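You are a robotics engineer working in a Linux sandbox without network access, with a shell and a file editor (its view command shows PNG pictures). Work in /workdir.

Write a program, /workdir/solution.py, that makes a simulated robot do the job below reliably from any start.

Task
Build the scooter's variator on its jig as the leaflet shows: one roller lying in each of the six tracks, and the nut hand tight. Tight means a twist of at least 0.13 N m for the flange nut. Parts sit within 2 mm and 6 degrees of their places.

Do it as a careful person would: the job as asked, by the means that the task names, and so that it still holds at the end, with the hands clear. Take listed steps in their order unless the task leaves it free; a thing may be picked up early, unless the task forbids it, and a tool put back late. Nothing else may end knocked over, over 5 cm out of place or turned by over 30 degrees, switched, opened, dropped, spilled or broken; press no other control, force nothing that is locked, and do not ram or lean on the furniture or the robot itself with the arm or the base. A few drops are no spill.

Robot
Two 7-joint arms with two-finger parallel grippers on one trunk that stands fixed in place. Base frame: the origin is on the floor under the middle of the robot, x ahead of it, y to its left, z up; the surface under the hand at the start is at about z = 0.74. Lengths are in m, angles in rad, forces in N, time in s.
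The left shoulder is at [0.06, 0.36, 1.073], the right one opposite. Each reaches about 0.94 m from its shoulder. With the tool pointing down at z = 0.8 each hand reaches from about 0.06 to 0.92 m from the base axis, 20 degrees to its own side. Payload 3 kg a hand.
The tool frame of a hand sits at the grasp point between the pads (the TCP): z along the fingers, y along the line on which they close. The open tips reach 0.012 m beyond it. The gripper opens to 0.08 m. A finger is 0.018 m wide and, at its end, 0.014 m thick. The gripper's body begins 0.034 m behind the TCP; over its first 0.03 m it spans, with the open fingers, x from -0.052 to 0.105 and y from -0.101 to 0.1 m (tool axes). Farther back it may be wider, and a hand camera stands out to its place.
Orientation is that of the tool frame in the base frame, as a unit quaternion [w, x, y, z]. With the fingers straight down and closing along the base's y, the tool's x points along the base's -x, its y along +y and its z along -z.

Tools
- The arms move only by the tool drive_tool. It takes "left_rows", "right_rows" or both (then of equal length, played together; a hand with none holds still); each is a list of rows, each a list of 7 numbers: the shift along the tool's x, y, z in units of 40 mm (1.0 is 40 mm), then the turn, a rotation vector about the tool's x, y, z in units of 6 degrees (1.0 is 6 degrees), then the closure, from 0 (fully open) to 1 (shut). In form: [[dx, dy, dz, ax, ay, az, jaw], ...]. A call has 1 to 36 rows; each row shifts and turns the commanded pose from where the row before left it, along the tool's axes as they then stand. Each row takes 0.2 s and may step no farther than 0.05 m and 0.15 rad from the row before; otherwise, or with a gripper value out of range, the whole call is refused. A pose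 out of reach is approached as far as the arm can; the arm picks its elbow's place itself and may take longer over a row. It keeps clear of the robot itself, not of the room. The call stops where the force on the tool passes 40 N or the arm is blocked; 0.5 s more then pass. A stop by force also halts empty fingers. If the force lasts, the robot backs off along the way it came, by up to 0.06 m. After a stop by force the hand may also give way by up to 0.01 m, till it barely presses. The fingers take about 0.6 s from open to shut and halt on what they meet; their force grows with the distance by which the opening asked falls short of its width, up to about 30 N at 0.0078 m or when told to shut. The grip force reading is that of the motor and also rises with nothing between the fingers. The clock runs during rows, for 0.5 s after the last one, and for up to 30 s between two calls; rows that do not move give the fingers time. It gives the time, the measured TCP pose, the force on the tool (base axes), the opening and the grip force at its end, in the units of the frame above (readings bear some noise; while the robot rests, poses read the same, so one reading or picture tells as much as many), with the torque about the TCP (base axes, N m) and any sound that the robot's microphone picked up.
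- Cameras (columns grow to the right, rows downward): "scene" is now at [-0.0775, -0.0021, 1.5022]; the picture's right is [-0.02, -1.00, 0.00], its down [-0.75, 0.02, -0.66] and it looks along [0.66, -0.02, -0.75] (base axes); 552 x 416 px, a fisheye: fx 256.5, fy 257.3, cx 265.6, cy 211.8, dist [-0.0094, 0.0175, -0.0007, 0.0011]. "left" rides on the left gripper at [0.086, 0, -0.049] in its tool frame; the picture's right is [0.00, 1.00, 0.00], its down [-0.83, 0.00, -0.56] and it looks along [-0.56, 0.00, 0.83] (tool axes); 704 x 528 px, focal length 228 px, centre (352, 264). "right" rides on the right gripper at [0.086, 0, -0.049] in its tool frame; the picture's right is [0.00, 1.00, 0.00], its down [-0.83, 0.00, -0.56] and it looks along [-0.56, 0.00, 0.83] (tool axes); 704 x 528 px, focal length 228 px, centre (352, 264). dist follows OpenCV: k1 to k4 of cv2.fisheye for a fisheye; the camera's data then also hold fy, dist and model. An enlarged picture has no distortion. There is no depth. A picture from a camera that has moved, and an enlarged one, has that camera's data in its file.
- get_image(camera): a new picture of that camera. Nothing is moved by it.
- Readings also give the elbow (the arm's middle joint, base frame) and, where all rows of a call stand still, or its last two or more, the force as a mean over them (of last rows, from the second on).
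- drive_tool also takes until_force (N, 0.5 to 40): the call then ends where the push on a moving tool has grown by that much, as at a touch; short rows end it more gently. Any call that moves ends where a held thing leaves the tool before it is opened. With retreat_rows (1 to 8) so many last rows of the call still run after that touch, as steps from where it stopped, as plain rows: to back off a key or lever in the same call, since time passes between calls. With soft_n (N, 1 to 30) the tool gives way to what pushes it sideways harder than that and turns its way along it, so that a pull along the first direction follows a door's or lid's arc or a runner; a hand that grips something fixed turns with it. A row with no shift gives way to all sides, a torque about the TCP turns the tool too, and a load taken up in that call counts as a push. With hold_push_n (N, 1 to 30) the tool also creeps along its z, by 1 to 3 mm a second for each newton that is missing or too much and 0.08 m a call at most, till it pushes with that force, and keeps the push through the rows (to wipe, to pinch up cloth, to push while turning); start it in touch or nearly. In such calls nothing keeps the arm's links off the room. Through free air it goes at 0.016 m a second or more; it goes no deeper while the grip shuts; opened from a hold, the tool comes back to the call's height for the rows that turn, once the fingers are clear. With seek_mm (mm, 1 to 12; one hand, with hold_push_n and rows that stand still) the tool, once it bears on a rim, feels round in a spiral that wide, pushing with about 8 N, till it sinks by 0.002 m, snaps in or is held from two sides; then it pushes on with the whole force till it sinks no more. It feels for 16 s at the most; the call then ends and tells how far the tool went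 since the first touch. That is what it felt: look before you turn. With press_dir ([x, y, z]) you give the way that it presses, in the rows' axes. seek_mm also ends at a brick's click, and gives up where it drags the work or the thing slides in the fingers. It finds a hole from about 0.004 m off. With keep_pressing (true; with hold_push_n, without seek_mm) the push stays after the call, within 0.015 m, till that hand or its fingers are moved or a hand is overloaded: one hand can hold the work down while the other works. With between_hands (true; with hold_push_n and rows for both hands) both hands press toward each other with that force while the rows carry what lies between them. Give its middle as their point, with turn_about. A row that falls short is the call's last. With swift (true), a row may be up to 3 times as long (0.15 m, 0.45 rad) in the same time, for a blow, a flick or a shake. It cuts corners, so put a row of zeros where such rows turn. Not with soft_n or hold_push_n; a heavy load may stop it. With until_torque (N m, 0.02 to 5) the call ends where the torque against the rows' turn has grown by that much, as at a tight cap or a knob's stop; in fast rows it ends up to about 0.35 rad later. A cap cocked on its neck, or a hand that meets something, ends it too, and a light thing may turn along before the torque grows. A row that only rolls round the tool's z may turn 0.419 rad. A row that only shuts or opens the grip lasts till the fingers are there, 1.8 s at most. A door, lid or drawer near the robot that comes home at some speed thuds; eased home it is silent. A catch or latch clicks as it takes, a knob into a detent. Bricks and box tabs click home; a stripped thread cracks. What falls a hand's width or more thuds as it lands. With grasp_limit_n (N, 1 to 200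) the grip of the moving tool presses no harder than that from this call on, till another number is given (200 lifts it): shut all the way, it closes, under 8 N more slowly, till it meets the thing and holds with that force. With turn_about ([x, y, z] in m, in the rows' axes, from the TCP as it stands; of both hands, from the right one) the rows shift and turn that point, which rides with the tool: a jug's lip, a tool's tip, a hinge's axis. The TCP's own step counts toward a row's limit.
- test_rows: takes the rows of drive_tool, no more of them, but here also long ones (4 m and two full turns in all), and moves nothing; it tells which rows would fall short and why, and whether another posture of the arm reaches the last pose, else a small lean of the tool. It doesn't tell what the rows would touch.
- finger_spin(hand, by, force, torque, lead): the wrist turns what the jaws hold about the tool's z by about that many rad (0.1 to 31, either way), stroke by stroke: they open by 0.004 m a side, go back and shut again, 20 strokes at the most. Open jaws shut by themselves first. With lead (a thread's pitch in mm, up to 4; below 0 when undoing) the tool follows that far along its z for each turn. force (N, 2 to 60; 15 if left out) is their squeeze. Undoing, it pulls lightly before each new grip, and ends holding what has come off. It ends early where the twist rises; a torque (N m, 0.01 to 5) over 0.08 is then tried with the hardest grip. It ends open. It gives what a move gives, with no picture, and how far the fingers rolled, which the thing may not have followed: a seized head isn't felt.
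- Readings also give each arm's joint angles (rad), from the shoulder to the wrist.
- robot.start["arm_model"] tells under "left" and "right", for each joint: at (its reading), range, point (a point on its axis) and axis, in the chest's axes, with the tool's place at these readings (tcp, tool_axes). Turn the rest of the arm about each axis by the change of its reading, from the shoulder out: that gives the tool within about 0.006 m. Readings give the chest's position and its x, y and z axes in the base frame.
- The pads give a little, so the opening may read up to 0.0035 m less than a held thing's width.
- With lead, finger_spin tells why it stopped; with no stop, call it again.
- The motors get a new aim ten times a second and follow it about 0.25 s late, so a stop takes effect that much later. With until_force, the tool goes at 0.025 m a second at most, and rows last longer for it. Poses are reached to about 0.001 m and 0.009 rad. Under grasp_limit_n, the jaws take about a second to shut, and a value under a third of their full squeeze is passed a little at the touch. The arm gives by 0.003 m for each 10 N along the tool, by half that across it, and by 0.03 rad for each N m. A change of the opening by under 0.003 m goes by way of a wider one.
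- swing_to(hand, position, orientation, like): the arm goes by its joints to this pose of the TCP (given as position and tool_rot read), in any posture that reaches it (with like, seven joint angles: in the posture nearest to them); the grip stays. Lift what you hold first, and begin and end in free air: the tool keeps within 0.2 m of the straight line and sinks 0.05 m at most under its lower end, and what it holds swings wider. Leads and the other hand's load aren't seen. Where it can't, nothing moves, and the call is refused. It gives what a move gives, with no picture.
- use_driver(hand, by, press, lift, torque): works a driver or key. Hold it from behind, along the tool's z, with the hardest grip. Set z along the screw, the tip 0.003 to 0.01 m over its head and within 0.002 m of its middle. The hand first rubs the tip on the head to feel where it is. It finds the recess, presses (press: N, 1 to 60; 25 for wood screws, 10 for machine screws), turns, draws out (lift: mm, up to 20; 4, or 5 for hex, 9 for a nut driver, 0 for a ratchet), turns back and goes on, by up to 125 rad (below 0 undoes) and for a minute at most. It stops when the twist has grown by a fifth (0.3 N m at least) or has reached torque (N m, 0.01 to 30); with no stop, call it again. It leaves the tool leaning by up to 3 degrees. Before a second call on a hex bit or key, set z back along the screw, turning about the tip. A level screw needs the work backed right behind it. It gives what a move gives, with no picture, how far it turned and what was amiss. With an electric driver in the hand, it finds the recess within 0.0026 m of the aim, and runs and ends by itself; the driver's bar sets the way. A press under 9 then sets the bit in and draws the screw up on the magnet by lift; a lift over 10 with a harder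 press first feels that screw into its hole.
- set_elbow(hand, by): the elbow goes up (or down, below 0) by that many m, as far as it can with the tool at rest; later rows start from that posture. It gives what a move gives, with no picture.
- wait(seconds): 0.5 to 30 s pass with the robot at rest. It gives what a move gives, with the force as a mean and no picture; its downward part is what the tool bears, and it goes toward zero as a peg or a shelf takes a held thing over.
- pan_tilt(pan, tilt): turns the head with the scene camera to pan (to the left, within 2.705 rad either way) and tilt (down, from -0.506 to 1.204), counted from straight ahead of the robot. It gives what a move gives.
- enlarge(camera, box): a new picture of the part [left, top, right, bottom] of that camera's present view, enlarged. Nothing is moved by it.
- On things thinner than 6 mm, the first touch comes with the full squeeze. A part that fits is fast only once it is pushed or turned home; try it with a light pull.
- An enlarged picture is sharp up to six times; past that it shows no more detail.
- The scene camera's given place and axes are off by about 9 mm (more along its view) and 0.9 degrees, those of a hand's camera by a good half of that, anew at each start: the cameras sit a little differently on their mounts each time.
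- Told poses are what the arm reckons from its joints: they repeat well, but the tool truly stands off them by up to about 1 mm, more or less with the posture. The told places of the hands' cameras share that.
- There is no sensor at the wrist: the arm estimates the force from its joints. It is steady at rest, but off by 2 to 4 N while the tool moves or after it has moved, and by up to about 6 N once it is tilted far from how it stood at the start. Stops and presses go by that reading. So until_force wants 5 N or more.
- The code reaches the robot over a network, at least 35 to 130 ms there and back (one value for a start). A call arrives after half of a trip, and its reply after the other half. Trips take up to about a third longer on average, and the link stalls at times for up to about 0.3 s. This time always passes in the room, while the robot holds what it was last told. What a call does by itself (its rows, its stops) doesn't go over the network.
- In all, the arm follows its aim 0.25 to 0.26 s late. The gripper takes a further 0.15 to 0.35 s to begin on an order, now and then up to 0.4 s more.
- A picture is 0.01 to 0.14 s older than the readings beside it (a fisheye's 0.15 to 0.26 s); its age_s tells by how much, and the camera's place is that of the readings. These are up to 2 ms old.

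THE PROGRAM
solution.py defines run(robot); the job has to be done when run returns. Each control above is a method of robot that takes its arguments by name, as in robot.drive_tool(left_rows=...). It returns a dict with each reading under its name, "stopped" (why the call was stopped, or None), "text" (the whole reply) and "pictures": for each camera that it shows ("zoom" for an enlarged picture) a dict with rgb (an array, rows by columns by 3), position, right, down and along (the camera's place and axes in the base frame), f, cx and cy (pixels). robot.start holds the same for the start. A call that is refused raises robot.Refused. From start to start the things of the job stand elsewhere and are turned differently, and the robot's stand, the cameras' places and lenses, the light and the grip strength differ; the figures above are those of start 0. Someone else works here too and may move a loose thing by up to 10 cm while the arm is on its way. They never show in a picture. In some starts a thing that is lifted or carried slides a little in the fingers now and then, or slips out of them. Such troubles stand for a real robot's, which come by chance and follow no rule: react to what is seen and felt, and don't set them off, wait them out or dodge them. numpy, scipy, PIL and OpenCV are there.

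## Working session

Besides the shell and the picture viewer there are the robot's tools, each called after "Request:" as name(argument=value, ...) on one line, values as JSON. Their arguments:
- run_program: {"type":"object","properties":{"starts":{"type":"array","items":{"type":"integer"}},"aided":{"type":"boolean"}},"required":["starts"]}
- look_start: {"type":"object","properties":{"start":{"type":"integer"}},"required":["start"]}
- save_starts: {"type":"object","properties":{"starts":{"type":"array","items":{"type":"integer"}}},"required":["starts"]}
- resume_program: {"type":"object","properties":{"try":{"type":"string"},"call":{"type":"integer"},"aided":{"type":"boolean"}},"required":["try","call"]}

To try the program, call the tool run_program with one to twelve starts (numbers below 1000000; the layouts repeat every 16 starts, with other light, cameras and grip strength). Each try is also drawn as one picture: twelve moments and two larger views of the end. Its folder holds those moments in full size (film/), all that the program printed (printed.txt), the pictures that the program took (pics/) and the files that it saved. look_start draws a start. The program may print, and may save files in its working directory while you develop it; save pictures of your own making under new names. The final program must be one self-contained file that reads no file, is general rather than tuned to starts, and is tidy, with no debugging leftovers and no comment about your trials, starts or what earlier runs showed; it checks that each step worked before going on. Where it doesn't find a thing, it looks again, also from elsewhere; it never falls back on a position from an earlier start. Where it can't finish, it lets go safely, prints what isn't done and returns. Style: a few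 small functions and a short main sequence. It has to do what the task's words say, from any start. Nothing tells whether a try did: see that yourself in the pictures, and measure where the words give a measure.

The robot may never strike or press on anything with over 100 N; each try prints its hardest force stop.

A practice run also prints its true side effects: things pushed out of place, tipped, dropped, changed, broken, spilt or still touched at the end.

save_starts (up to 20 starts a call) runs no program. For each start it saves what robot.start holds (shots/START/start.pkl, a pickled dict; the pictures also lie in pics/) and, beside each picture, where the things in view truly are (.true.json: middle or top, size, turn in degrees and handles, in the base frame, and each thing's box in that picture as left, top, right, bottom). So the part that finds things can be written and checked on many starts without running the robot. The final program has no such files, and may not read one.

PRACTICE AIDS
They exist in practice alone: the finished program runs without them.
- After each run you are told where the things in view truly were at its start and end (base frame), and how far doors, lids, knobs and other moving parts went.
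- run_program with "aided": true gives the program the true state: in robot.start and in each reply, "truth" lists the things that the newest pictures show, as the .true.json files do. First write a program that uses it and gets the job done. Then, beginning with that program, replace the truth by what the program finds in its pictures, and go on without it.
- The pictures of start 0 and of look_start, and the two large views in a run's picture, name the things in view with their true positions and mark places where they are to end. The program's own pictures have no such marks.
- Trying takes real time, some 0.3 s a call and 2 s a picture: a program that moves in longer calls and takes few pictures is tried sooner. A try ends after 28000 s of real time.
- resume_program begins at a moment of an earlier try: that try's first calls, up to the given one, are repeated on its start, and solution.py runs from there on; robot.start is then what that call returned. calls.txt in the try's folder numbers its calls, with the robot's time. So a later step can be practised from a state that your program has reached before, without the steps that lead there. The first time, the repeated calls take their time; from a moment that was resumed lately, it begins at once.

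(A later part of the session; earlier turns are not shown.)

```bash
cd /workdir; grep "PICK\|CHECK\|feel<lay\|feel<probe\|PRINT\|TURNED\|held \|DRAG\|<drag\|CHOOSE" runs/030_start101/log.txt | cut -c1-210 | sed 's/STOP stopped.*/STOP/' | head -110; cat dev/show.py
```

```text
 193.2 c13   CHOOSE cpu 2.65 ('right', np.float64(3.4), array([ 647.75, -348.74,  759.98]), False)
 201.1 c15   PICK roller right cost 3.48 w 13 lean 1 tip -0 -> lean 15 tip 15 goal [696.34   6.88 812.23] ax[-0.47 -0.88  0.  ] yaw -28.3 held [-12.2   0.   13.6] gz 72.2
 214.8 c21     held True [-12.36   0.06  13.88] change [0.   0.06 0.28] [ 0.59 -0.02  0.06]
 218.2 c24       r feel<probe<body 6 [701.   -1.8 831.7] err [0.33 1.18 2.74] 0.2 gap 11.9 F [-0.9  1.1  2.4] Mz 0.15 st 0.00 q 19 -39 45 -97 m-106 STOP
 218.2 c25     held False [-12.36   0.06  13.88] change [0. 0. 0.] [-0. -0.  0.]
 222.7 c30       r feel<probe<body 6 [701.   -2.8 828. ] err [ 0.54  0.42 -0.35] 0.1 gap 11.9 F [0.1 0.3 1.1] Mz 0.10 st 0.00 q 18 -39 45 -96 m-105  
 222.7 c31     held False [-12.36   0.06  13.88] change [0. 0. 0.] [-0. -0.  0.]
 227.8 c36       r feel<probe<body 6 [701.   -1.3 831.6] err [-0.19  0.78  3.39] 0.2 gap 11.9 F [-1.6 -1.6  1.5] Mz 0.03 st 0.00 q 19 -39 46 -96 m-106 STOP
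 227.8 c37     held False [-12.36   0.06  13.88] change [0. 0. 0.] [-0. -0.  0.]
 232.4 c42       r feel<probe<body 6 [700.5  -2.9 827.9] err [ 0.2   0.7  -0.34] 0.2 gap 11.9 F [-1.4  0.1  0.4] Mz 0.04 st 0.00 q 18 -39 45 -96 m-105  
 232.4 c43     held False [-12.36   0.06  13.88] change [0. 0. 0.] [-0. -0.  0.]
 237.1 c48       r feel<probe<body 6 [701.1  -1.2 831.1] err [-0.2   0.52  2.75] 0.2 gap 11.9 F [-2.4 -0.9  5. ] Mz -0.04 st 0.00 q 18 -38 46 -96 m-105  
 237.1 c49     held True [-12.36   0.81  13.65] change [ 0.    0.76 -0.23] [-0.48  0.01  0.17]
 241.8 c54       r feel<probe<body 6 [699.6  -3.1 831.2] err [-0.47  0.75  2.83] 0.1 gap 11.9 F [-2.7  2.   5.4] Mz -0.04 st 0.00 q 18 -38 45 -96 m-105  
 241.8 c55     held False [-12.36   0.81  13.65] change [0. 0. 0.] [-0.  0. -0.]
 246.4 c60       r feel<probe<body 6 [701.8  -1.7 837.7] err [ 0.08 -0.13  9.43] 0.2 gap 11.9 F [-1.8  0.2  2.4] Mz -0.26 st 0.00 q 19 -38 46 -97 m-106 STOP
 246.4 c61     held True [-12.36  -0.01  13.47] change [ 0.   -0.82 -0.18] [ 1.11 -0.01  0.98]
 251.3 c66       r feel<probe<body 6 [699.5  -3.2 831. ] err [-0.39  1.25  2.62] 0.3 gap 11.9 F [-0.9  4.7  2.2] Mz 0.04 st 0.00 q 18 -38 45 -96 m-105 STOP
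 251.3 c67     held True [-12.36  -0.57  13.46] change [ 0.   -0.55 -0.01] [-0.16  0.05 -0.68]
 255.7 c72       r feel<probe<body 6 [701.8  -0.9 837.9] err [-0.52  0.14  9.56] 0.3 gap 11.9 F [-0.9  0.6  0.6] Mz -0.03 st 0.00 q 18 -38 46 -96 m-105 STOP
 255.7 c73     held False [-12.36  -0.57  13.46] change [0. 0. 0.] [ 0. -0. -0.]
 260.3 c78       r feel<probe<body 6 [701.1  -2.5 828.4] err [-0.19  0.24 -0.05] 0.3 gap 11.9 F [0.7 1.6 1.2] Mz -0.03 st 0.00 q 18 -38 46 -96 m-106  
 260.3 c79     held False [-12.36  -0.57  13.46] change [0. 0. 0.] [ 0. -0. -0.]
 266.3 c84   CHECK roller True missing 5 [([-18.3, 10.7, 67.5], 1.0)] strays []
 266.3 c84   CHOOSE cpu 2.13 ('left', np.float64(4.1), array([ 506.25, -225.43,  747.96]), False)
 281.0 c87   PICK roller left cost 4.09 w 13 lean 1 tip -0 -> lean 15 tip 15 goal [690.89 -16.62 812.09] ax[ 0.51 -0.86  0.  ] yaw 30.9 held [-12.2   0.   13.6] gz 72.1
 295.4 c93     held True [-12.99   0.06  14.27] change [ 0.    0.06 -0.12] [ 0.21  0.   -0.74]
 298.5 c96       l feel<probe<body 6 [701.5 -18.2 828.3] err [ 0.02 -0.43  0.26] 0.3 gap 11.9 F [-0.7  0.1  1.5] Mz 0.03 st 0.00 q 8 -29 45 -98 m-102  
 298.5 c97     held False [-12.99   0.06  14.27] change [0. 0. 0.] [ 0. -0.  0.]
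 303.7 c102      l feel<probe<body 6 [701.  -19.  828.4] err [-0.71 -0.48  0.38] 0.4 gap 11.9 F [-0.3  1.3  0.4] Mz 0.00 st 0.00 q 9 -28 45 -98 m-103 STOP
 303.7 c103    held False [-12.99   0.06  14.27] change [0. 0. 0.] [ 0. -0.  0.]
 308.5 c108      l feel<probe<body 6 [701.3 -17.8 828.3] err [-0.02 -0.48  0.08] 0.2 gap 11.9 F [-0.9  0.8  0. ] Mz 0.07 st 0.00 q 9 -29 45 -98 m-102  
 308.5 c109    held False [-12.99   0.06  14.27] change [0. 0. 0.] [ 0. -0.  0.]
 313.0 c114      l feel<probe<body 6 [701.3 -19.  837.9] err [-0.63 -0.16  9.82] 0.3 gap 11.9 F [0.5 1.2 1.1] Mz 0.18 st 0.00 q 9 -29 46 -98 m-102 STOP
 313.0 c115    held True [-12.99   0.04  14.46] change [ 0.   -0.02  0.19] [ 0.   -0.02 -0.01]
 317.5 c120      l feel<probe<body 6 [701.1 -18.3 831.4] err [ 0.24 -1.54  3.48] 0.1 gap 11.9 F [-1.3  1.6  6.9] Mz 0.17 st 0.00 q 9 -29 46 -98 m-102  
 317.5 c121    held True [-12.99   0.26  10.17] change [-0.    0.22 -4.29] [-0.61 -0.06  0.33]
 321.9 c126      l feel<probe<body 6 [702.7 -19.2 839. ] err [-0.29 -0.1  10.87] 0.3 gap 11.9 F [0.4 0.1 0.8] Mz 0.09 st 0.00 q 9 -29 47 -98 m-102 STOP
 321.9 c127    held False [-12.99   0.26  10.17] change [0. 0. 0.] [ 0. -0. -0.]
 326.9 c132      l feel<probe<body 6 [701.2 -17.7 831.8] err [-0.07 -1.12  3.9 ] 0.2 gap 11.9 F [0.2 1.3 2.6] Mz -0.07 st 0.00 q 9 -29 46 -97 m-101 STOP
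 326.9 c133    held False [-12.99   0.26  10.17] change [0. 0. 0.] [ 0. -0. -0.]
 331.2 c138      l feel<probe<body 6 [702.1 -18.3 837.7] err [-0.23 -0.38  9.68] 0.3 gap 11.9 F [0.  1.5 0.5] Mz -0.01 st 0.00 q 9 -29 47 -97 m-101 STOP
 331.2 c139    held True [-12.99  -0.16  14.29] change [ 0.   -0.42  4.13] [ 1.32 -0.05 -0.29]
 336.9 c144  CHECK roller True missing 4 [([-17.8, 10.4, 67.5], 1.0), ([-16.9, -11.9, 67.5], 1.0)] strays []
 336.9 c144  CHOOSE cpu 0.98 ('right', np.float64(5.3), array([617.4 , -19.44, 747.92]), False)
 349.4 c147  PICK roller right cost 5.39 w 13 lean 2 tip -0 -> lean 15 tip 15 goal [732.83 -26.62 812.04] ax[0.46 0.89 0.  ] yaw 152.5 held [-12.2   0.   13.6] gz 72.1
 358.5 c153    held True [-12.71   0.33  13.71] change [ 0.    0.33 -0.5 ] [-0.96 -0.06 -1.03]
 361.6 c156      r feel<lay_roller<build_in 6 [729.3 -16.1 831.6] err [0.4  0.59 3.21] 0.2 gap 11.9 F [-2.5 -2.2  7. ] Mz -0.13 st 0.72 q 10 3 72 51 m47  
 366.4 c160      r feel<lay_roller<build_in 6 [729.7 -15.8 832.1] err [0.62 0.23 3.98] 0.1 gap 11.9 F [-0.1  1.5  2.2] Mz -0.15 st 0.73 q 10 3 73 51 m47 STOP
 370.6 c164      r feel<lay_roller<build_in 6 [728.1 -17.1 828.1] err [-0.28  0.37 -0.25] 0.1 gap 11.9 F [-0.1 -1.6 -0.9] Mz 0.03 st 0.70 q 10 3 72 51 m47  
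 380.1 c168  CHECK roller True missing 3 [([-18.0, 10.6, 67.7], 1.0), ([-17.1, -11.8, 67.7], 1.0), ([19.1, -10.2, 67.9], 1.0)] strays []
 380.1 c168  CHOOSE cpu 0.61 ('right', np.float64(8.9), array([ 547.92, -371.66,  759.99]), False)
 389.5 c170  PICK roller right cost 8.93 w 13 lean 15 tip 15 -> lean 20 tip 20 goal [720.39  12.87 811.82] ax[-1.   -0.04  0.  ] yaw -87.5 held [-12.2   0.   13.6] gz 71.8
 403.3 c176    held True [-12.51   0.12  13.92] change [ 0.    0.12 -0.01] [ 0.3  -0.03 -0.15]
 406.4 c179      r feel<lay_roller<build_in 6 [714.3   6.6 828.5] err [-0.23  0.62 -0.51] 0.3 gap 11.9 F [-0.6  1.9  0.8] Mz -0.12 st 0.74 q 14 -31 77 -48 m-53  
 411.5 c183  CHECK roller True missing 2 [([-1.1, 21.2, 68.1], 1.0), ([-18.6, 9.2, 67.8], 1.0), ([-17.1, -12.0, 67.9], 1.0), ([19.2, -10.3, 68.3], 1.0)] strays []
 411.5 c183  CHOOSE cpu 11.50 ('right', np.float64(13.6), array([ 708.77, -421.67,  760.  ]), False)
 429.5 c185  PICK roller right cost 13.60 w 13 lean 15 tip -15 -> lean 22 tip 22 goal [709.38 -32.56 813.36] ax[1.   0.04 0.  ] yaw 92.5 held [-12.2   0.   13.6] gz 73.4
 440.7 c191    held True [-12.19   0.21  14.08] change [0.   0.21 0.1 ] [-0.57 -0.   -0.35]
 444.1 c194      r feel<lay_roller<build_in 6 [716.4 -26.2 836.4] err [ 0.62 -0.39  6.22] 0.1 gap 11.9 F [-0.6 -2.  -0.6] Mz -0.09 st 0.61 q 8 22 41 94 m89 STOP
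 448.4 c198      r feel<lay_roller<build_in 6 [717.1 -26.4 836.6] err [ 0.04 -0.54  6.41] 0.1 gap 11.9 F [-0.8  0.8 -0.5] Mz -0.05 st 0.62 q 8 22 41 94 m90 STOP
 452.6 c202      r feel<lay_roller<build_in 6 [715.5 -26.3 832.6] err [ 0.14 -0.17  2.28] 0.2 gap 11.9 F [-3.5  0.5  5.3] Mz 0.06 st 0.61 q 8 22 41 94 m89  
 457.1 c206      r feel<lay_roller<build_in 6 [716.7 -25.9 836.4] err [ 0.32 -0.15  6.33] 0.2 gap 11.9 F [-0.7  1.  -0.1] Mz 0.02 st 0.60 q 8 22 42 93 m89 STOP
 461.3 c210      r feel<lay_roller<build_in 6 [718.  -25.8 837.1] err [-0.1  -0.13  6.96] 0.1 gap 11.9 F [-0.8  1.6 -1.1] Mz 0.01 st 0.60 q 8 22 42 93 m89 STOP
 465.7 c214      r feel<lay_roller<build_in 6 [715.4 -25.9 832.7] err [ 0.66 -0.1   2.44] 0.1 gap 11.9 F [-1.5 -0.5  3.8] Mz -0.12 st 0.59 q 8 23 41 93 m89  
 467.1 c215  PRINT Setback: the roller does not go into its track.
 473.6 c217    held True [-12.19   0.18  14.1 ] change [ 0.   -0.02  0.02] [ 0.75 -0.02  0.36]
 489.2 c225  CHECK roller False missing 2 [([-1.5, 21.6, 67.7], 1.0), ([-18.1, 10.5, 67.8], 1.0), ([-16.9, -11.9, 67.5], 1.0), ([19.3, -9.7, 67.8], 1.0)] strays []
 489.2 c225  CHOOSE cpu 0.57 ('left', np.float64(7.5), array([574.4 ,  20.28, 748.  ]), False)
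 502.6 c228  PICK roller left cost 7.69 w 13 lean 15 tip 15 -> lean 15 tip 15 goal [738.01  -2.13 811.92] ax[-0.55  0.83 -0.  ] yaw -146.6 held [-12.2   0.   13.6] gz 71.9
 517.1 c234    held True [-12.37   0.07  14.49] change [0.   0.07 0.6 ] [ 0.6  -0.01  0.07]
 520.5 c237      l feel<lay_roller<build_in 6 [728.4  -1.4 832.1] err [ 0.59 -0.17  4.52] 0.2 gap 11.9 F [-0.3  0.7  3.4] Mz 0.17 st 0.75 q -11 24 74 50 m54 STOP
 525.1 c241      l feel<lay_roller<build_in 6 [726.7  -0.5 832.2] err [-0.28  0.04  4.17] 0.3 gap 11.9 F [-0.6 -0.2  2.4] Mz 0.20 st 0.70 q -11 23 73 50 m53 STOP
 529.5 c245      l feel<lay_roller<build_in 6 [728.8  -2.3 832. ] err [ 0.84 -0.07  4.01] 0.3 gap 11.9 F [0.8 0.5 2.5] Mz 0.25 st 0.75 q -10 23 74 50 m53 STOP
 533.7 c249      l feel<lay_roller<build_in 6 [727.7  -1.2 828. ] err [0.19 0.3  0.12] 0.1 gap 11.9 F [-0.4  0.5  3. ] Mz 0.21 st 0.74 q -10 23 73 50 m53  
 543.4 c253  CHECK roller True missing 1 [([0.1, 21.6, 67.6], 1.0), ([-18.2, 10.6, 67.5], 1.0), ([-17.1, -11.8, 67.6], 1.0), ([19.1, -10.0, 68.0], 1.0), ([21.4, 12.8, 67.1], 1.0)] strays []
 543.4 c253  CHOOSE cpu 3.47 ('right', np.float64(23.8), array([ 745.33, -219.09,  759.99]), True)
 559.9 c256  CHOOSE cpu 0.15 None
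 559.9 c256  DRAG 0.52 inf None
 559.9 c256  PRINT Setback: there is no way to take hold of the roller.
 576.7 c263  CHECK roller False missing 1 [([-1.2, 21.5, 67.3], 1.0), ([-18.1, 10.6, 67.8], 1.0), ([-17.2, -11.9, 67.7], 1.0), ([19.0, -10.3, 68.0], 1.0), ([18.7, 11.0, 67.8], 1.0)] strays []
 576.7 c263  CHOOSE cpu 0.16 None
 576.7 c263  DRAG 0.53 25.28 [ 0. 40.  0.]
 582.9 c264      r travel<drag<fetch 16 [ 756.1 -202.9  787.5] err [0.3  0.43 0.16] 0.4 gap 0.0 F [-1.9  0.5 -0.6] Mz -0.10 st 0.11 q 8 -39 67 -51 m-54  
 585.6 c265      r feel<drag<fetch 9 [ 756.5 -202.5  765.6] err [0.7  0.83 4.26] 0.4 gap 0.0 F [-0.8  1.8 -0.6] Mz -0.26 st 0.18 q 7 -39 66 -51 m-53 STOP
 590.4 c266      r press<drag<fetch 21 [ 756.9 -166.1  755.4] err [  1.08  -2.8  -10.21] 0.2 gap 0.0 F [-2.2 -3.9  3.9] Mz 0.03 st 0.46 q 8 -38 70 -50 m-53  
 591.9 c267      r move<drag<fetch 5 [ 756.2 -163.9  792.5] err [-0.7  2.2 -2.9] 0.3 gap 0.0 F [-0.9 -0.1 -2.3] Mz -0.07 st 0.36 q 8 -37 71 -51 m-54  
 596.5 c270  CHOOSE cpu 0.18 None
 596.5 c270  DRAG 0.73 inf None
 596.5 c270  PRINT Setback: there is no way to take hold of the roller.
 605.3 c275  CHECK roller False missing 1 [([-0.0, 21.6, 67.9], 1.0), ([-18.3, 10.6, 67.8], 1.0), ([-17.4, -11.7, 68.0], 1.0), ([18.8, -10.2, 68.1], 1.0), ([18.5, 11.1, 67.9], 1.0)] strays []
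 605.3 c275  CHOOSE cpu 0.19 None
 605.3 c275  DRAG 0.77 inf None
 605.3 c275  PRINT Setback: there is no way to take hold of the roller.
 630.7 c284  CHECK roller False missing 1 [([-0.9, 21.7, 67.6], 1.0), ([-17.9, 10.8, 67.8], 1.0), ([-17.0, -11.7, 67.8], 1.0), ([19.2, -10.1, 68.2], 1.0), ([18.9, 11.2, 67.9], 1.0)] strays []
 653.0 c295  CHOOSE cpu 0.21 None
 653.0 c295  DRAG 0.83 inf None
 653.0 c295  PRINT Setback: there is no way to take hold of the roller.
 673.7 c302  CHECK roller False missing 1 [([-1.3, 21.4, 67.3], 1.0), ([-18.8, 9.3, 67.5], 1.0), ([-17.3, -12.0, 67.7], 1.0), ([18.9, -10.4, 68.0], 1.0), ([18.7, 10.9, 67.7], 1.0)] strays []
 696.0 c313  CHOOSE cpu 0.19 None
 696.0 c313  DRAG 0.77 inf None
 696.0 c313  PRINT Setback: there is no way to take hold of the roller.
 716.3 c320  CHECK roller False missing 1 [([-1.2, 21.7, 67.2], 1.0), ([-18.2, 10.8, 67.7], 1.0), ([-17.3, -11.7, 67.7], 1.0), ([18.9, -10.1, 67.9], 1.0), ([18.6, 11.2, 67.6], 1.0)] strays []
 738.3 c331  CHOOSE cpu 0.24 None
 738.3 c331  DRAG 0.84 inf None
 738.3 c331  PRINT Setback: there is no way to take hold of the roller.
 758.8 c338  CHECK roller False missing 1 [([-1.1, 21.2, 67.4], 1.0), ([-18.7, 9.1, 67.5], 1.0), ([-17.2, -12.1, 67.7], 1.0), ([19.0, -10.6, 68.1], 1.0), ([20.8, 12.2, 67.8], 1.0)] strays []
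 781.4 c349  CHOOSE cpu 0.21 None
 781.4 c349  DRAG 0.85 inf None
 781.4 c349  PRINT Setback: there is no way to take hold of the roller.
import sys; sys.path.insert(0,'/workdir/dev')
from util import *
names=SHAPES
run=sys.argv[1]; V=load(run); ims=[]
for a in sys.argv[2:]:
    plain=a.endswith('p'); v=V[int(a.rstrip('p'))]; best={}
    for n,s,T in v.info['fits']:
        if s>best.get(n,(0,))[0]: best[n]=(s,T)
    im=draw(v,[] if plain else [(names[n],T) for n,(s,T) in best.items()])
    cv2.putText(im,a+' '+v.info['by']+' '+' '.join('%s %.2f'%(n[-6:],s) for n,(s,T) in best.items()),(5,22),0,.7,(0,255,255),2); ims.append(im)
n=len(ims); mont(ims,1 if n==1 else 2 if n<=4 else 3 if n<=9 else 4,704 if n<=4 else 520 if n<=9 else 400)
```

```bash
cd /workdir && grep -n "look.*\(inspect\|scan\)\|inspect\|^.* scan " runs/030_start101/log.txt | cut -c1-230 | sed -n 18,48p
```

```text
255: 344.4 c145      l travel<park<inspect 25 [399.5 480.2 998.2] err [-0.51  0.16 -1.78] 0.3 gap 45.1 F [ 0.3  0.  -0.7] Mz 0.10 st 0.73 q -23 -15 51 -8 m-20  
256: 349.4 c146      r travel<inspect<fetch 19 [605.7 -14.2 821.7] err [-0.22  0.96  0.15] 0.3 gap 19.9 F [-0.2 -1.   0.7] Mz -0.05 st 0.00 q 8 -7 37 62 m58  
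257: 349.4 c147    look 68 right inspect [617.4  -19.44 747.92] 33.00
258: 349.4 c147  inspect roller 0.70 [614.19 -25.84 748.45] ax[ 0.46  0.89 -0.03] yaw -117.2 moved [-0.23 -0.62  0.35]
305: 389.5 c169      r travel<inspect<fetch 33 [ 553.9 -375.4  835.3] err [-0.47  0.3   1.05] 0.2 gap 19.9 F [ 0.9 -0.1  1.1] Mz -0.19 st 0.00 q 1 13 43 35 m35  
306: 389.5 c170    look 74 right inspect [ 547.92 -371.66  759.99] 33.00
307: 389.5 c170  inspect roller 0.80 [ 543.31 -376.27  760.31] ax[0.75 0.67 0.01] yaw 41.8 moved [ 0.23 -0.28  0.37]
349: 429.5 c184      r travel<inspect<fetch 22 [ 678.1 -424.9  827.9] err [-0.06  0.51 -0.07] 0.2 gap 19.9 F [-0.9  2.7 -0.3] Mz -0.13 st 0.63 q 12 -7 14 -10 m-25  
350: 429.5 c185    look 78 right inspect [ 708.77 -421.67  760.  ] 33.00
351: 429.5 c185  inspect roller 0.70 [ 709.92 -428.02  760.23] ax[-0.1   0.99 -0.  ] yaw -84.1 moved [0.49 0.12 0.22]
400: 482.5 c222    look 87 right scan [ 573.63 -421.42  740.  ] 125
401: 482.5 c223    look 88 right scan [ 723.63 -421.69  740.  ] 125
402: 482.5 c223  scan -411.71 cpu 0.40 [('bush', 0.77, 506, -377, 748)]
429: 496.4 c226      r travel<park<inspect 25 [ 400.1 -480.7 1000.9] err [ 0.1  -0.7   0.86] 0.4 gap 45.1 F [-0.2  1.7  0.8] Mz -0.18 st 0.69 q -3 -2 50 -18 m-20  
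430: 502.6 c227      l travel<inspect<fetch 26 [569.   14.9 822.3] err [-0.28 -0.29  0.07] 0.1 gap 19.9 F [-0.5  2.6 -0.4] Mz -0.02 st 0.01 q -1 -26 35 -78 m-77  
431: 502.6 c228    look 90 left inspect [574.4   20.28 748.  ] 33.00
432: 502.6 c228  inspect roller 0.56 [579.67  14.94 748.44] ax[-0.72  0.7  -0.02] yaw -44.1 moved [ 0.6  -0.82  0.32]
494: 553.5 c254      l travel<park<inspect 25 [ 400.5  480.7 1000.1] err [0.49 0.66 0.12] 0.3 gap 45.1 F [ 0.4 -0.5 -0.3] Mz 0.17 st 0.69 q -29 -18 52 -5 m-20  
495: 559.9 c255      r travel<inspect<fetch 27 [ 719.9 -194.6  820.5] err [-1.03  0.1   0.72] 0.2 gap 24.1 F [-0.6  2.3 -0.3] Mz -0.19 st 0.29 q 8 -58 37 -72 m-74  
496: 559.9 c256    look 97 right inspect [ 745.33 -219.09  759.99] 33.00
497: 559.9 c256  inspect roller 0.64 [ 752.1  -222.27  747.91] ax[-0.44  0.9   0.03] yaw 116.4 moved [  3.88   2.64 -11.86]
504: 570.3 c260    look 98 right scan [ 574.03 -194.36  740.  ] 125
505: 570.3 c261    look 99 right scan [ 724.03 -194.62  740.  ] 125
506: 570.3 c261  scan -184.64 cpu 0.35 [('bush', 0.78, 492, -269, 748), ('roller', 0.47, 749, -216, 748)]
544: 596.5 c269    look 101 right scan [ 574.06 -176.    740.  ] 125
545: 596.5 c270    look 102 right scan [ 724.06 -176.26  740.  ] 125
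546: 596.5 c270  scan -166.28 cpu 0.18 [('roller', 0.61, 748, -208, 746)]
551: 599.0 c272    look 103 right scan [ 574.06 -176.    740.  ] 125
552: 599.0 c273    look 104 right scan [ 724.06 -176.26  740.  ] 125
553: 599.0 c273  scan -166.28 cpu 0.19 [('roller', 0.6, 748, -208, 746)]
591: 620.1 c280    look 106 left scan [574.43  38.24 740.  ] 125
```

```bash
cd /workdir && export OMP_NUM_THREADS=1 && python3 dev/show.py 030_start101 97p 99p 102p 76p
```

```text
(no output)
```

View /tmp/m.png

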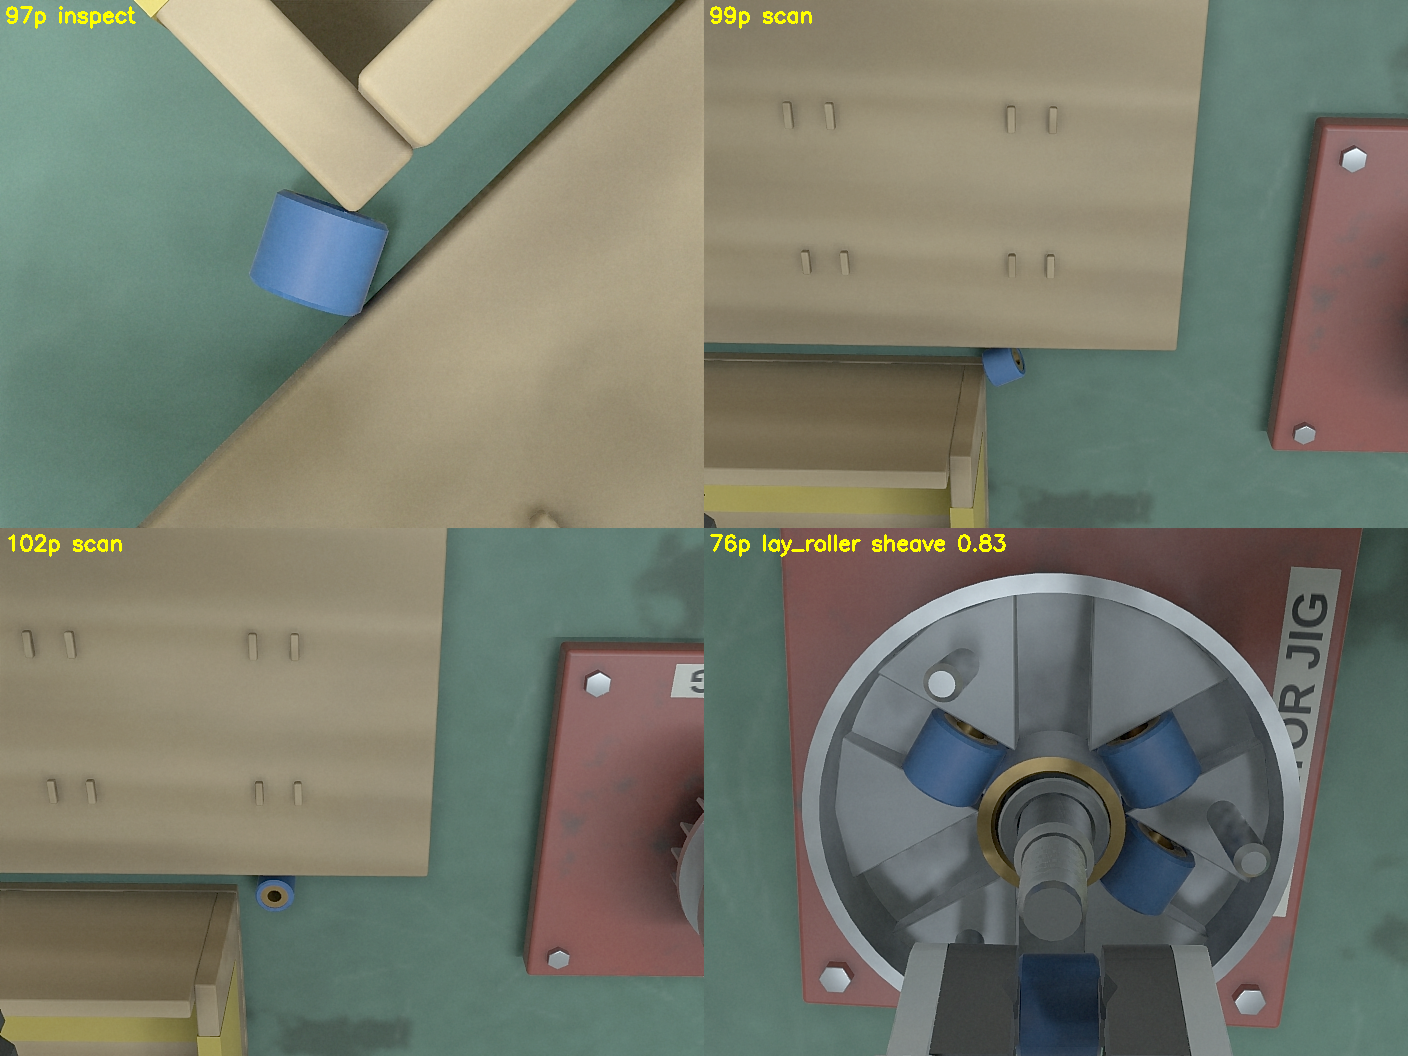

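```bash
cd /workdir; wc -l src/*; cat src/1_base.py src/2_shapes.py
```

```text
   98 src/1_base.py
  172 src/2_shapes.py
  199 src/3_vision.py
  221 src/4_hand.py
  231 src/5_bench.py
  206 src/6_plan.py
  420 src/7_job.py
   50 src/8_main.py
 1597 total
"""Builds the scooter's variator on its jig, in the order of the leaflet.

Lengths are in mm and angles in degrees, except where the robot is spoken to.
A pose is a 4 x 4 matrix. A part's frame has its origin in the middle of the
face that is down when it is built in, and its z along its axis.
"""
import contextlib
import functools
import itertools
from typing import NamedTuple

import cv2
import numpy as np
from scipy.optimize import least_squares
from scipy.spatial.transform import Rotation

X, Y, Z = np.eye(3)
inv, norm = np.linalg.inv, np.linalg.norm
TABLE = 740.0


class Mishap(Exception):
    """A step went wrong, and may be tried again."""


# ------------------------------------------------------------------ geometry

def turn(vector):
    """The pose that turns about a vector by its length in degrees."""
    T = np.eye(4)
    T[:3, :3] = cv2.Rodrigues(np.radians(np.asarray(vector, float)))[0]
    return T


def shift(vector):
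    T = np.eye(4)
    T[:3, 3] = vector
    return T


def placed(T, point):
    """T's orientation at another point."""
    return shift(np.asarray(point) - T[:3, 3]) @ T


def raised(T, height):
    return shift(Z * height) @ T


def spun(T, period, step):
    """A pose turned about its own axis in steps, through a period."""
    return [T @ turn(Z * angle) for angle in np.arange(0, max(period, 1), step)]


def apply(T, points):
    """Points moved by a pose, or by each of a stack of poses."""
    moved = np.asarray(points) @ np.swapaxes(T[..., :3, :3], -1, -2)
    return moved + (T[:3, 3] if T.ndim == 2 else T[..., None, :3, 3])


def lattice(xs, ys, zs):
    return np.array(list(itertools.product(xs, ys, zs)), float)


def unit(v):
    return v / np.maximum(norm(v, axis=-1, keepdims=True), 1e-12)


def dot(a, b):
    return (a * b).sum(axis=-1)


def polar(radius, angle, z=0.0):
    a = np.radians(angle)
    return np.stack(np.broadcast_arrays(radius * np.cos(a), radius * np.sin(a), z), -1)


def bearing(v):
    return np.degrees(np.arctan2(v[..., 1], v[..., 0]))


def wrap(angle, period=360.0):
    return (angle + period / 2) % period - period / 2


def angle_between(a, b):
    return np.degrees(np.arctan2(norm(np.cross(a, b), axis=-1), dot(a, b)))


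def swing(a, b):
    """The shortest turn that takes direction a to direction b."""
    return turn(unit(np.cross(a, b)) * angle_between(a, b))


def turn_vector(T):
    return np.degrees(Rotation.from_matrix(T[:3, :3]).as_rotvec())


# --------------------------------------------------------------- part shapes

def circle(radius, z, centre=(0, 0, 0), corners=48):
    return polar(radius, np.linspace(0, 360, corners + 1), z) + centre


def rectangle(x0, x1, y, z):
    return np.array([(x0, -y, z), (x1, -y, z), (x1, y, z), (x0, y, z), (x0, -y, z)])


def strokes(lines, spacing):
    """Evenly spaced points on polylines, and the lines' directions there."""
    points, directions = [np.zeros((0, 3))], [np.zeros((0, 3))]
    for line in lines:
        steps = np.diff(np.asarray(line, float), axis=0)
        ends = np.cumsum(norm(steps, axis=1))
        count = max(1, round(ends[-1] / spacing))
        at = (np.arange(count) + 0.5) * ends[-1] / count
        k = np.searchsorted(ends, at)
        points.append(np.asarray(line)[k + 1] - unit(steps[k]) * (ends[k] - at)[:, None])
        directions.append(unit(steps[k]))
    return np.vstack(points), np.vstack(directions)


class Block(NamedTuple):
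    """An obstacle: an upright cylinder, tube or box on the floor of a frame."""
    top: float
    radius: float = 0.0
    bore: float = -np.inf
    half: tuple = (0.0, 0.0)
    frame: np.ndarray = np.eye(4)

    def moved(self, T):
        return self._replace(frame=T @ self.frame)

    @property
    def summit(self):
        x, y, z, foot = self.frame[2]
        return foot + max(z, 0) * self.top + np.hypot(x, y) * (self.radius + norm(self.half))

    def distance(self, points):
        q = apply(inv(self.frame), points)
        x, y = np.abs(q[..., 0]) - self.half[0], np.abs(q[..., 1]) - self.half[1]
        out = np.hypot(np.maximum(x, 0), np.maximum(y, 0)) + np.minimum(np.maximum(x, y), 0)
        return np.maximum(np.maximum(out - self.radius, self.bore - out), np.maximum(q[..., 2] - self.top, -q[..., 2]))


def box(x0, x1, y0, y1, top):
    return Block(top, half=((x1 - x0) / 2, (y1 - y0) / 2), frame=shift(((x0 + x1) / 2, (y0 + y1) / 2, 0)))


class Shape:
    """A turned body, given by its section (radius, height), and further edges on it.

    rings: the section's corners that show as edges (all if left out);
    posts: upright cylinders (centre, radius, foot, top);
    grain: the size of the features that a search needs;
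    period: its symmetry about the axis (0 if round); reversible: alike from both ends;
    topples: it may also be found on its side or its head;
    blocks: the room it takes, beginning with the piece that is gripped.
    """

    def __init__(self, name, tint, section, rings=None, lines=(), posts=(), grain=0.6, period=0,
                 reversible=False, topples=False, blocks=None):
        self.name, self.tint, self.grain, self.period = name, np.array(tint), grain, period
        self.radius, self.height = np.max(section, axis=0)
        self.section, self.middle = np.array(section), Z * self.height / 2
        self.corners = np.vstack([circle(self.radius, z, corners=8) for z in (0, self.height)])
        self.blocks = blocks or [Block(self.height, self.radius)]
        rings = section if rings is None else rings
        lines = [circle(r, z) for r, z in rings if r > 0] + list(lines)
        self.points, self.directions = strokes(lines, 2.5 * grain)
        self.posts = list(posts) + [(np.zeros(3), r, z0, z1) for (r, z0), (r1, z1) in zip(rings, rings[1:])
                                    if r == r1 and z1 > z0 + 3]
        solid = np.zeros((round(self.height * 10) + 3, round(self.radius * 10) + 3), np.uint8)
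        cv2.fillPoly(solid, [np.round(np.array(section) * 10).astype(np.int32) + (0, 1)], 1)
        self.solid = cv2.erode(solid, np.ones((3, 3))) > 0
        flip = shift(Z * self.height) @ turn(X * 180)
        lying = shift(Z * self.radius) @ turn(Y * 90) @ shift(-self.middle)
        self.likenesses = np.array([T for end in [np.eye(4), flip][:1 + reversible]
                                    for T in spun(end, 360, period or 15)])
        step = 15 if period < 120 else 600 / self.radius / (period / 60)
        self.rests = [spun(np.eye(4), period, step)]
        if topples:
            self.rests.append([turn(Z * a) @ T for a in range(0, 180 if reversible else 360, 15)
                               for T in spun(lying, period, 20)])
        if topples and not reversible:
            self.rests.append(spun(flip, period, step))

    def resting(self, spot, tilt, yaw):
        """The pose, tilted from upright, in which it stands just over a spot."""
        T = turn(Z * yaw) @ turn(Y * tilt) @ shift(-self.middle)
        lowest = (self.section @ (-abs(T[2, 0]), T[2, 2])).min() + T[2, 3]
        return shift(spot + Z * (0.5 - lowest)) @ T

    def contains(self, points):
        rows, columns = self.solid.shape
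        r = np.minimum(np.hypot(points[..., 0], points[..., 1]) * 10 + 0.5, columns - 1)
        z = np.clip(points[..., 2] * 10 + 1.5, 0, rows - 1)
        return self.solid[z.astype(int), r.astype(int)]

    def edges(self, eye):
        """The edge points, and their directions, that show from a point in its frame."""
        points, directions = [self.points], [self.directions]
        for centre, radius, foot, top in self.posts:
            away = np.hypot(*(eye - centre)[:2])
            if away > 1.5 * radius:
                sides = bearing(eye - centre) + np.degrees(np.arccos(radius / away)) * np.array([-1, 1])
                heights = np.arange(foot + self.grain, top, 2 * self.grain)
                points.append(centre + polar(radius, sides[:, None], heights).reshape(-1, 3))
                directions.append(np.tile(Z, (len(points[-1]), 1)))
        points, directions = np.vstack(points), np.vstack(directions)
        sight = points[:, None] + unit(eye - points)[:, None] * SIGHT_STEPS
        shows = ~self.contains(sight).any(axis=1)
        return points[shows], directions[shows]


def ring_section(inner, outer, height, bevel_in, bevel_out):
    return [(inner + bevel_in, 0), (outer - bevel_out, 0), (outer, bevel_out),
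            (outer, height - bevel_out), (outer - bevel_out, height), (inner + bevel_in, height),
            (inner, height - bevel_in), (inner, bevel_in)]


def plate_outline():
    angles = np.arange(0, 361, 4)
    radii = np.interp(np.abs(wrap(angles, 120)), [0, 22, 28, 36, 44, 52, 60],
                      [42.5, 42.5, 41, 36.7, 33, 30.5, 29.6])
    return polar(radii, angles, 2)


SIGHT_STEPS = np.geomspace(0.3, 40, 14)[:, None]
PINS = polar(33, np.array([0, 120, 240]))
TRACKS = np.arange(30, 360, 60)

# Tints: how much redder than blue, how much greener than both, and the leeway in each.
GREY, BLUE, YELLOW = (-0.1, -0.02, 0.22, 0.09), (-0.87, -0.02, 0.35, 0.15), (0.69, 0.21, 0.2, 0.1)
WOOD, RED = (0.36, 0.04, 0.15, 0.1), (0.7, -0.31, 0.45, 0.22)

SHIM = Shape("dark shim", GREY, ring_section(7, 13.5, 2, 0.35, 0.4), reversible=True)
WASHER = Shape("bright washer", GREY, ring_section(5.4, 11, 2.5, 0.4, 0.4), reversible=True)
SLEEVE = Shape("steel sleeve", GREY, ring_section(6.7, 10, 28, 0.8, 0.42), reversible=True, topples=True)
ROLLER = Shape("roller", BLUE, ring_section(2.9, 8, 13, 0, 0.75)[:-2], lines=[circle(5.7, 0), circle(5.7, 13)],
               reversible=True, topples=True)
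BUSH = Shape("guide bush", GREY, [(3.7, 0), (4.45, 0), (4.9, 0.45), (4.9, 5.45), (7.75, 5.45), (7.75, 14.6),
                                  (7.35, 15), (3.7, 15), (3.15, 14.45), (3.15, 0.55)], topples=True)
NUT = Shape("flange nut", GREY, [(5.3, 0), (11.5, 0), (11.5, 1.6), (9.5, 1.6), (9.5, 14), (5.3, 14)],
            rings=[(5.25, 0), (11.5, 0.33), (11.5, 1.57), (5.27, 14)],
            lines=[circle(10.97, 14, corners=6)] + [polar(10.97, a, np.array([2, 14])) for a in range(0, 360, 60)],
            period=60, topples=True, blocks=[Block(14, 11), Block(1.6, 11.5)])
PLATE = Shape("ramp plate", YELLOW, [(6.8, 0), (29, 0), (29, 2), (12.8, 2), (12.8, 12.3), (7.6, 12.7), (6.8, 11.8)],
              rings=[(12.8, 2.1), (12.8, 12.3), (7.6, 12.7), (6.8, 11.8)],
              lines=[plate_outline()] + [circle(5.3, 2, pin) for pin in PINS],
              grain=1, period=120, blocks=[Block(12.7, 12.8), Block(2, 42.5)])
SHEAVE = Shape("sliding sheave", GREY, [(10.3, 0), (14, 0), (45, 7.4), (45, 26), (42, 26), (42, 17.8),
                                        (13.5, 17.8), (13.5, 25.5), (10.3, 25.5)],
               rings=[(45, 7.4), (45, 26), (41.9, 26), (13.5, 25.5), (10.9, 25.5)],
               lines=[circle(2, 38.6, pin) for pin in PINS]
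               + [apply(turn(Z * a), [(15, y, 17.8), (40, y, 17.8)]) for a in TRACKS for y in (-7.15, 7.15)],
               posts=[(pin, 2.9, 24, 38) for pin in PINS], grain=1, period=120,
               blocks=[Block(25.5, 13.5), Block(17.8, 45), Block(26, 45, 42)]
               + [Block(38.6, 2.9, frame=shift(pin)) for pin in PINS])
PIN = Shape("pin", GREY, [(0, 29), (2.9, 29), (2.9, 37.7), (2, 38.6), (0, 38.6)])
JIG = Shape("jig", RED, [(0, 36), (45, 36), (45, 39), (6.4, 48.5), (6.4, 88.5), (5, 90), (5, 102.5),
                         (4, 102.5), (4, 104.5), (0, 104.5)],
            rings=[(45, 39), (4, 104.5)], posts=[(np.zeros(3), 6.4, 50, 88)],
            lines=[rectangle(-70.6, -57.3, 50.1, 14.2), circle(4, 104.5), circle(4, 104.5)]
            + [circle(4.5, 16.2, (x, y, 0)) for x in (-63, 63) for y in (-78.1, 78.1)], grain=1.2, period=360,
            blocks=[box(-75, 75, -90, 90, 14.2), Block(47, 47), Block(89, 6.4), Block(104.5, 5)])
BOARD = Shape("board", WOOD, [(0, 0), (100, 0), (100, 12), (0, 12)], rings=[], lines=[rectangle(-100, 100, 140, 12)],
              grain=2.5, period=180, blocks=[box(-100, 100, -140, 140, 12)])
```

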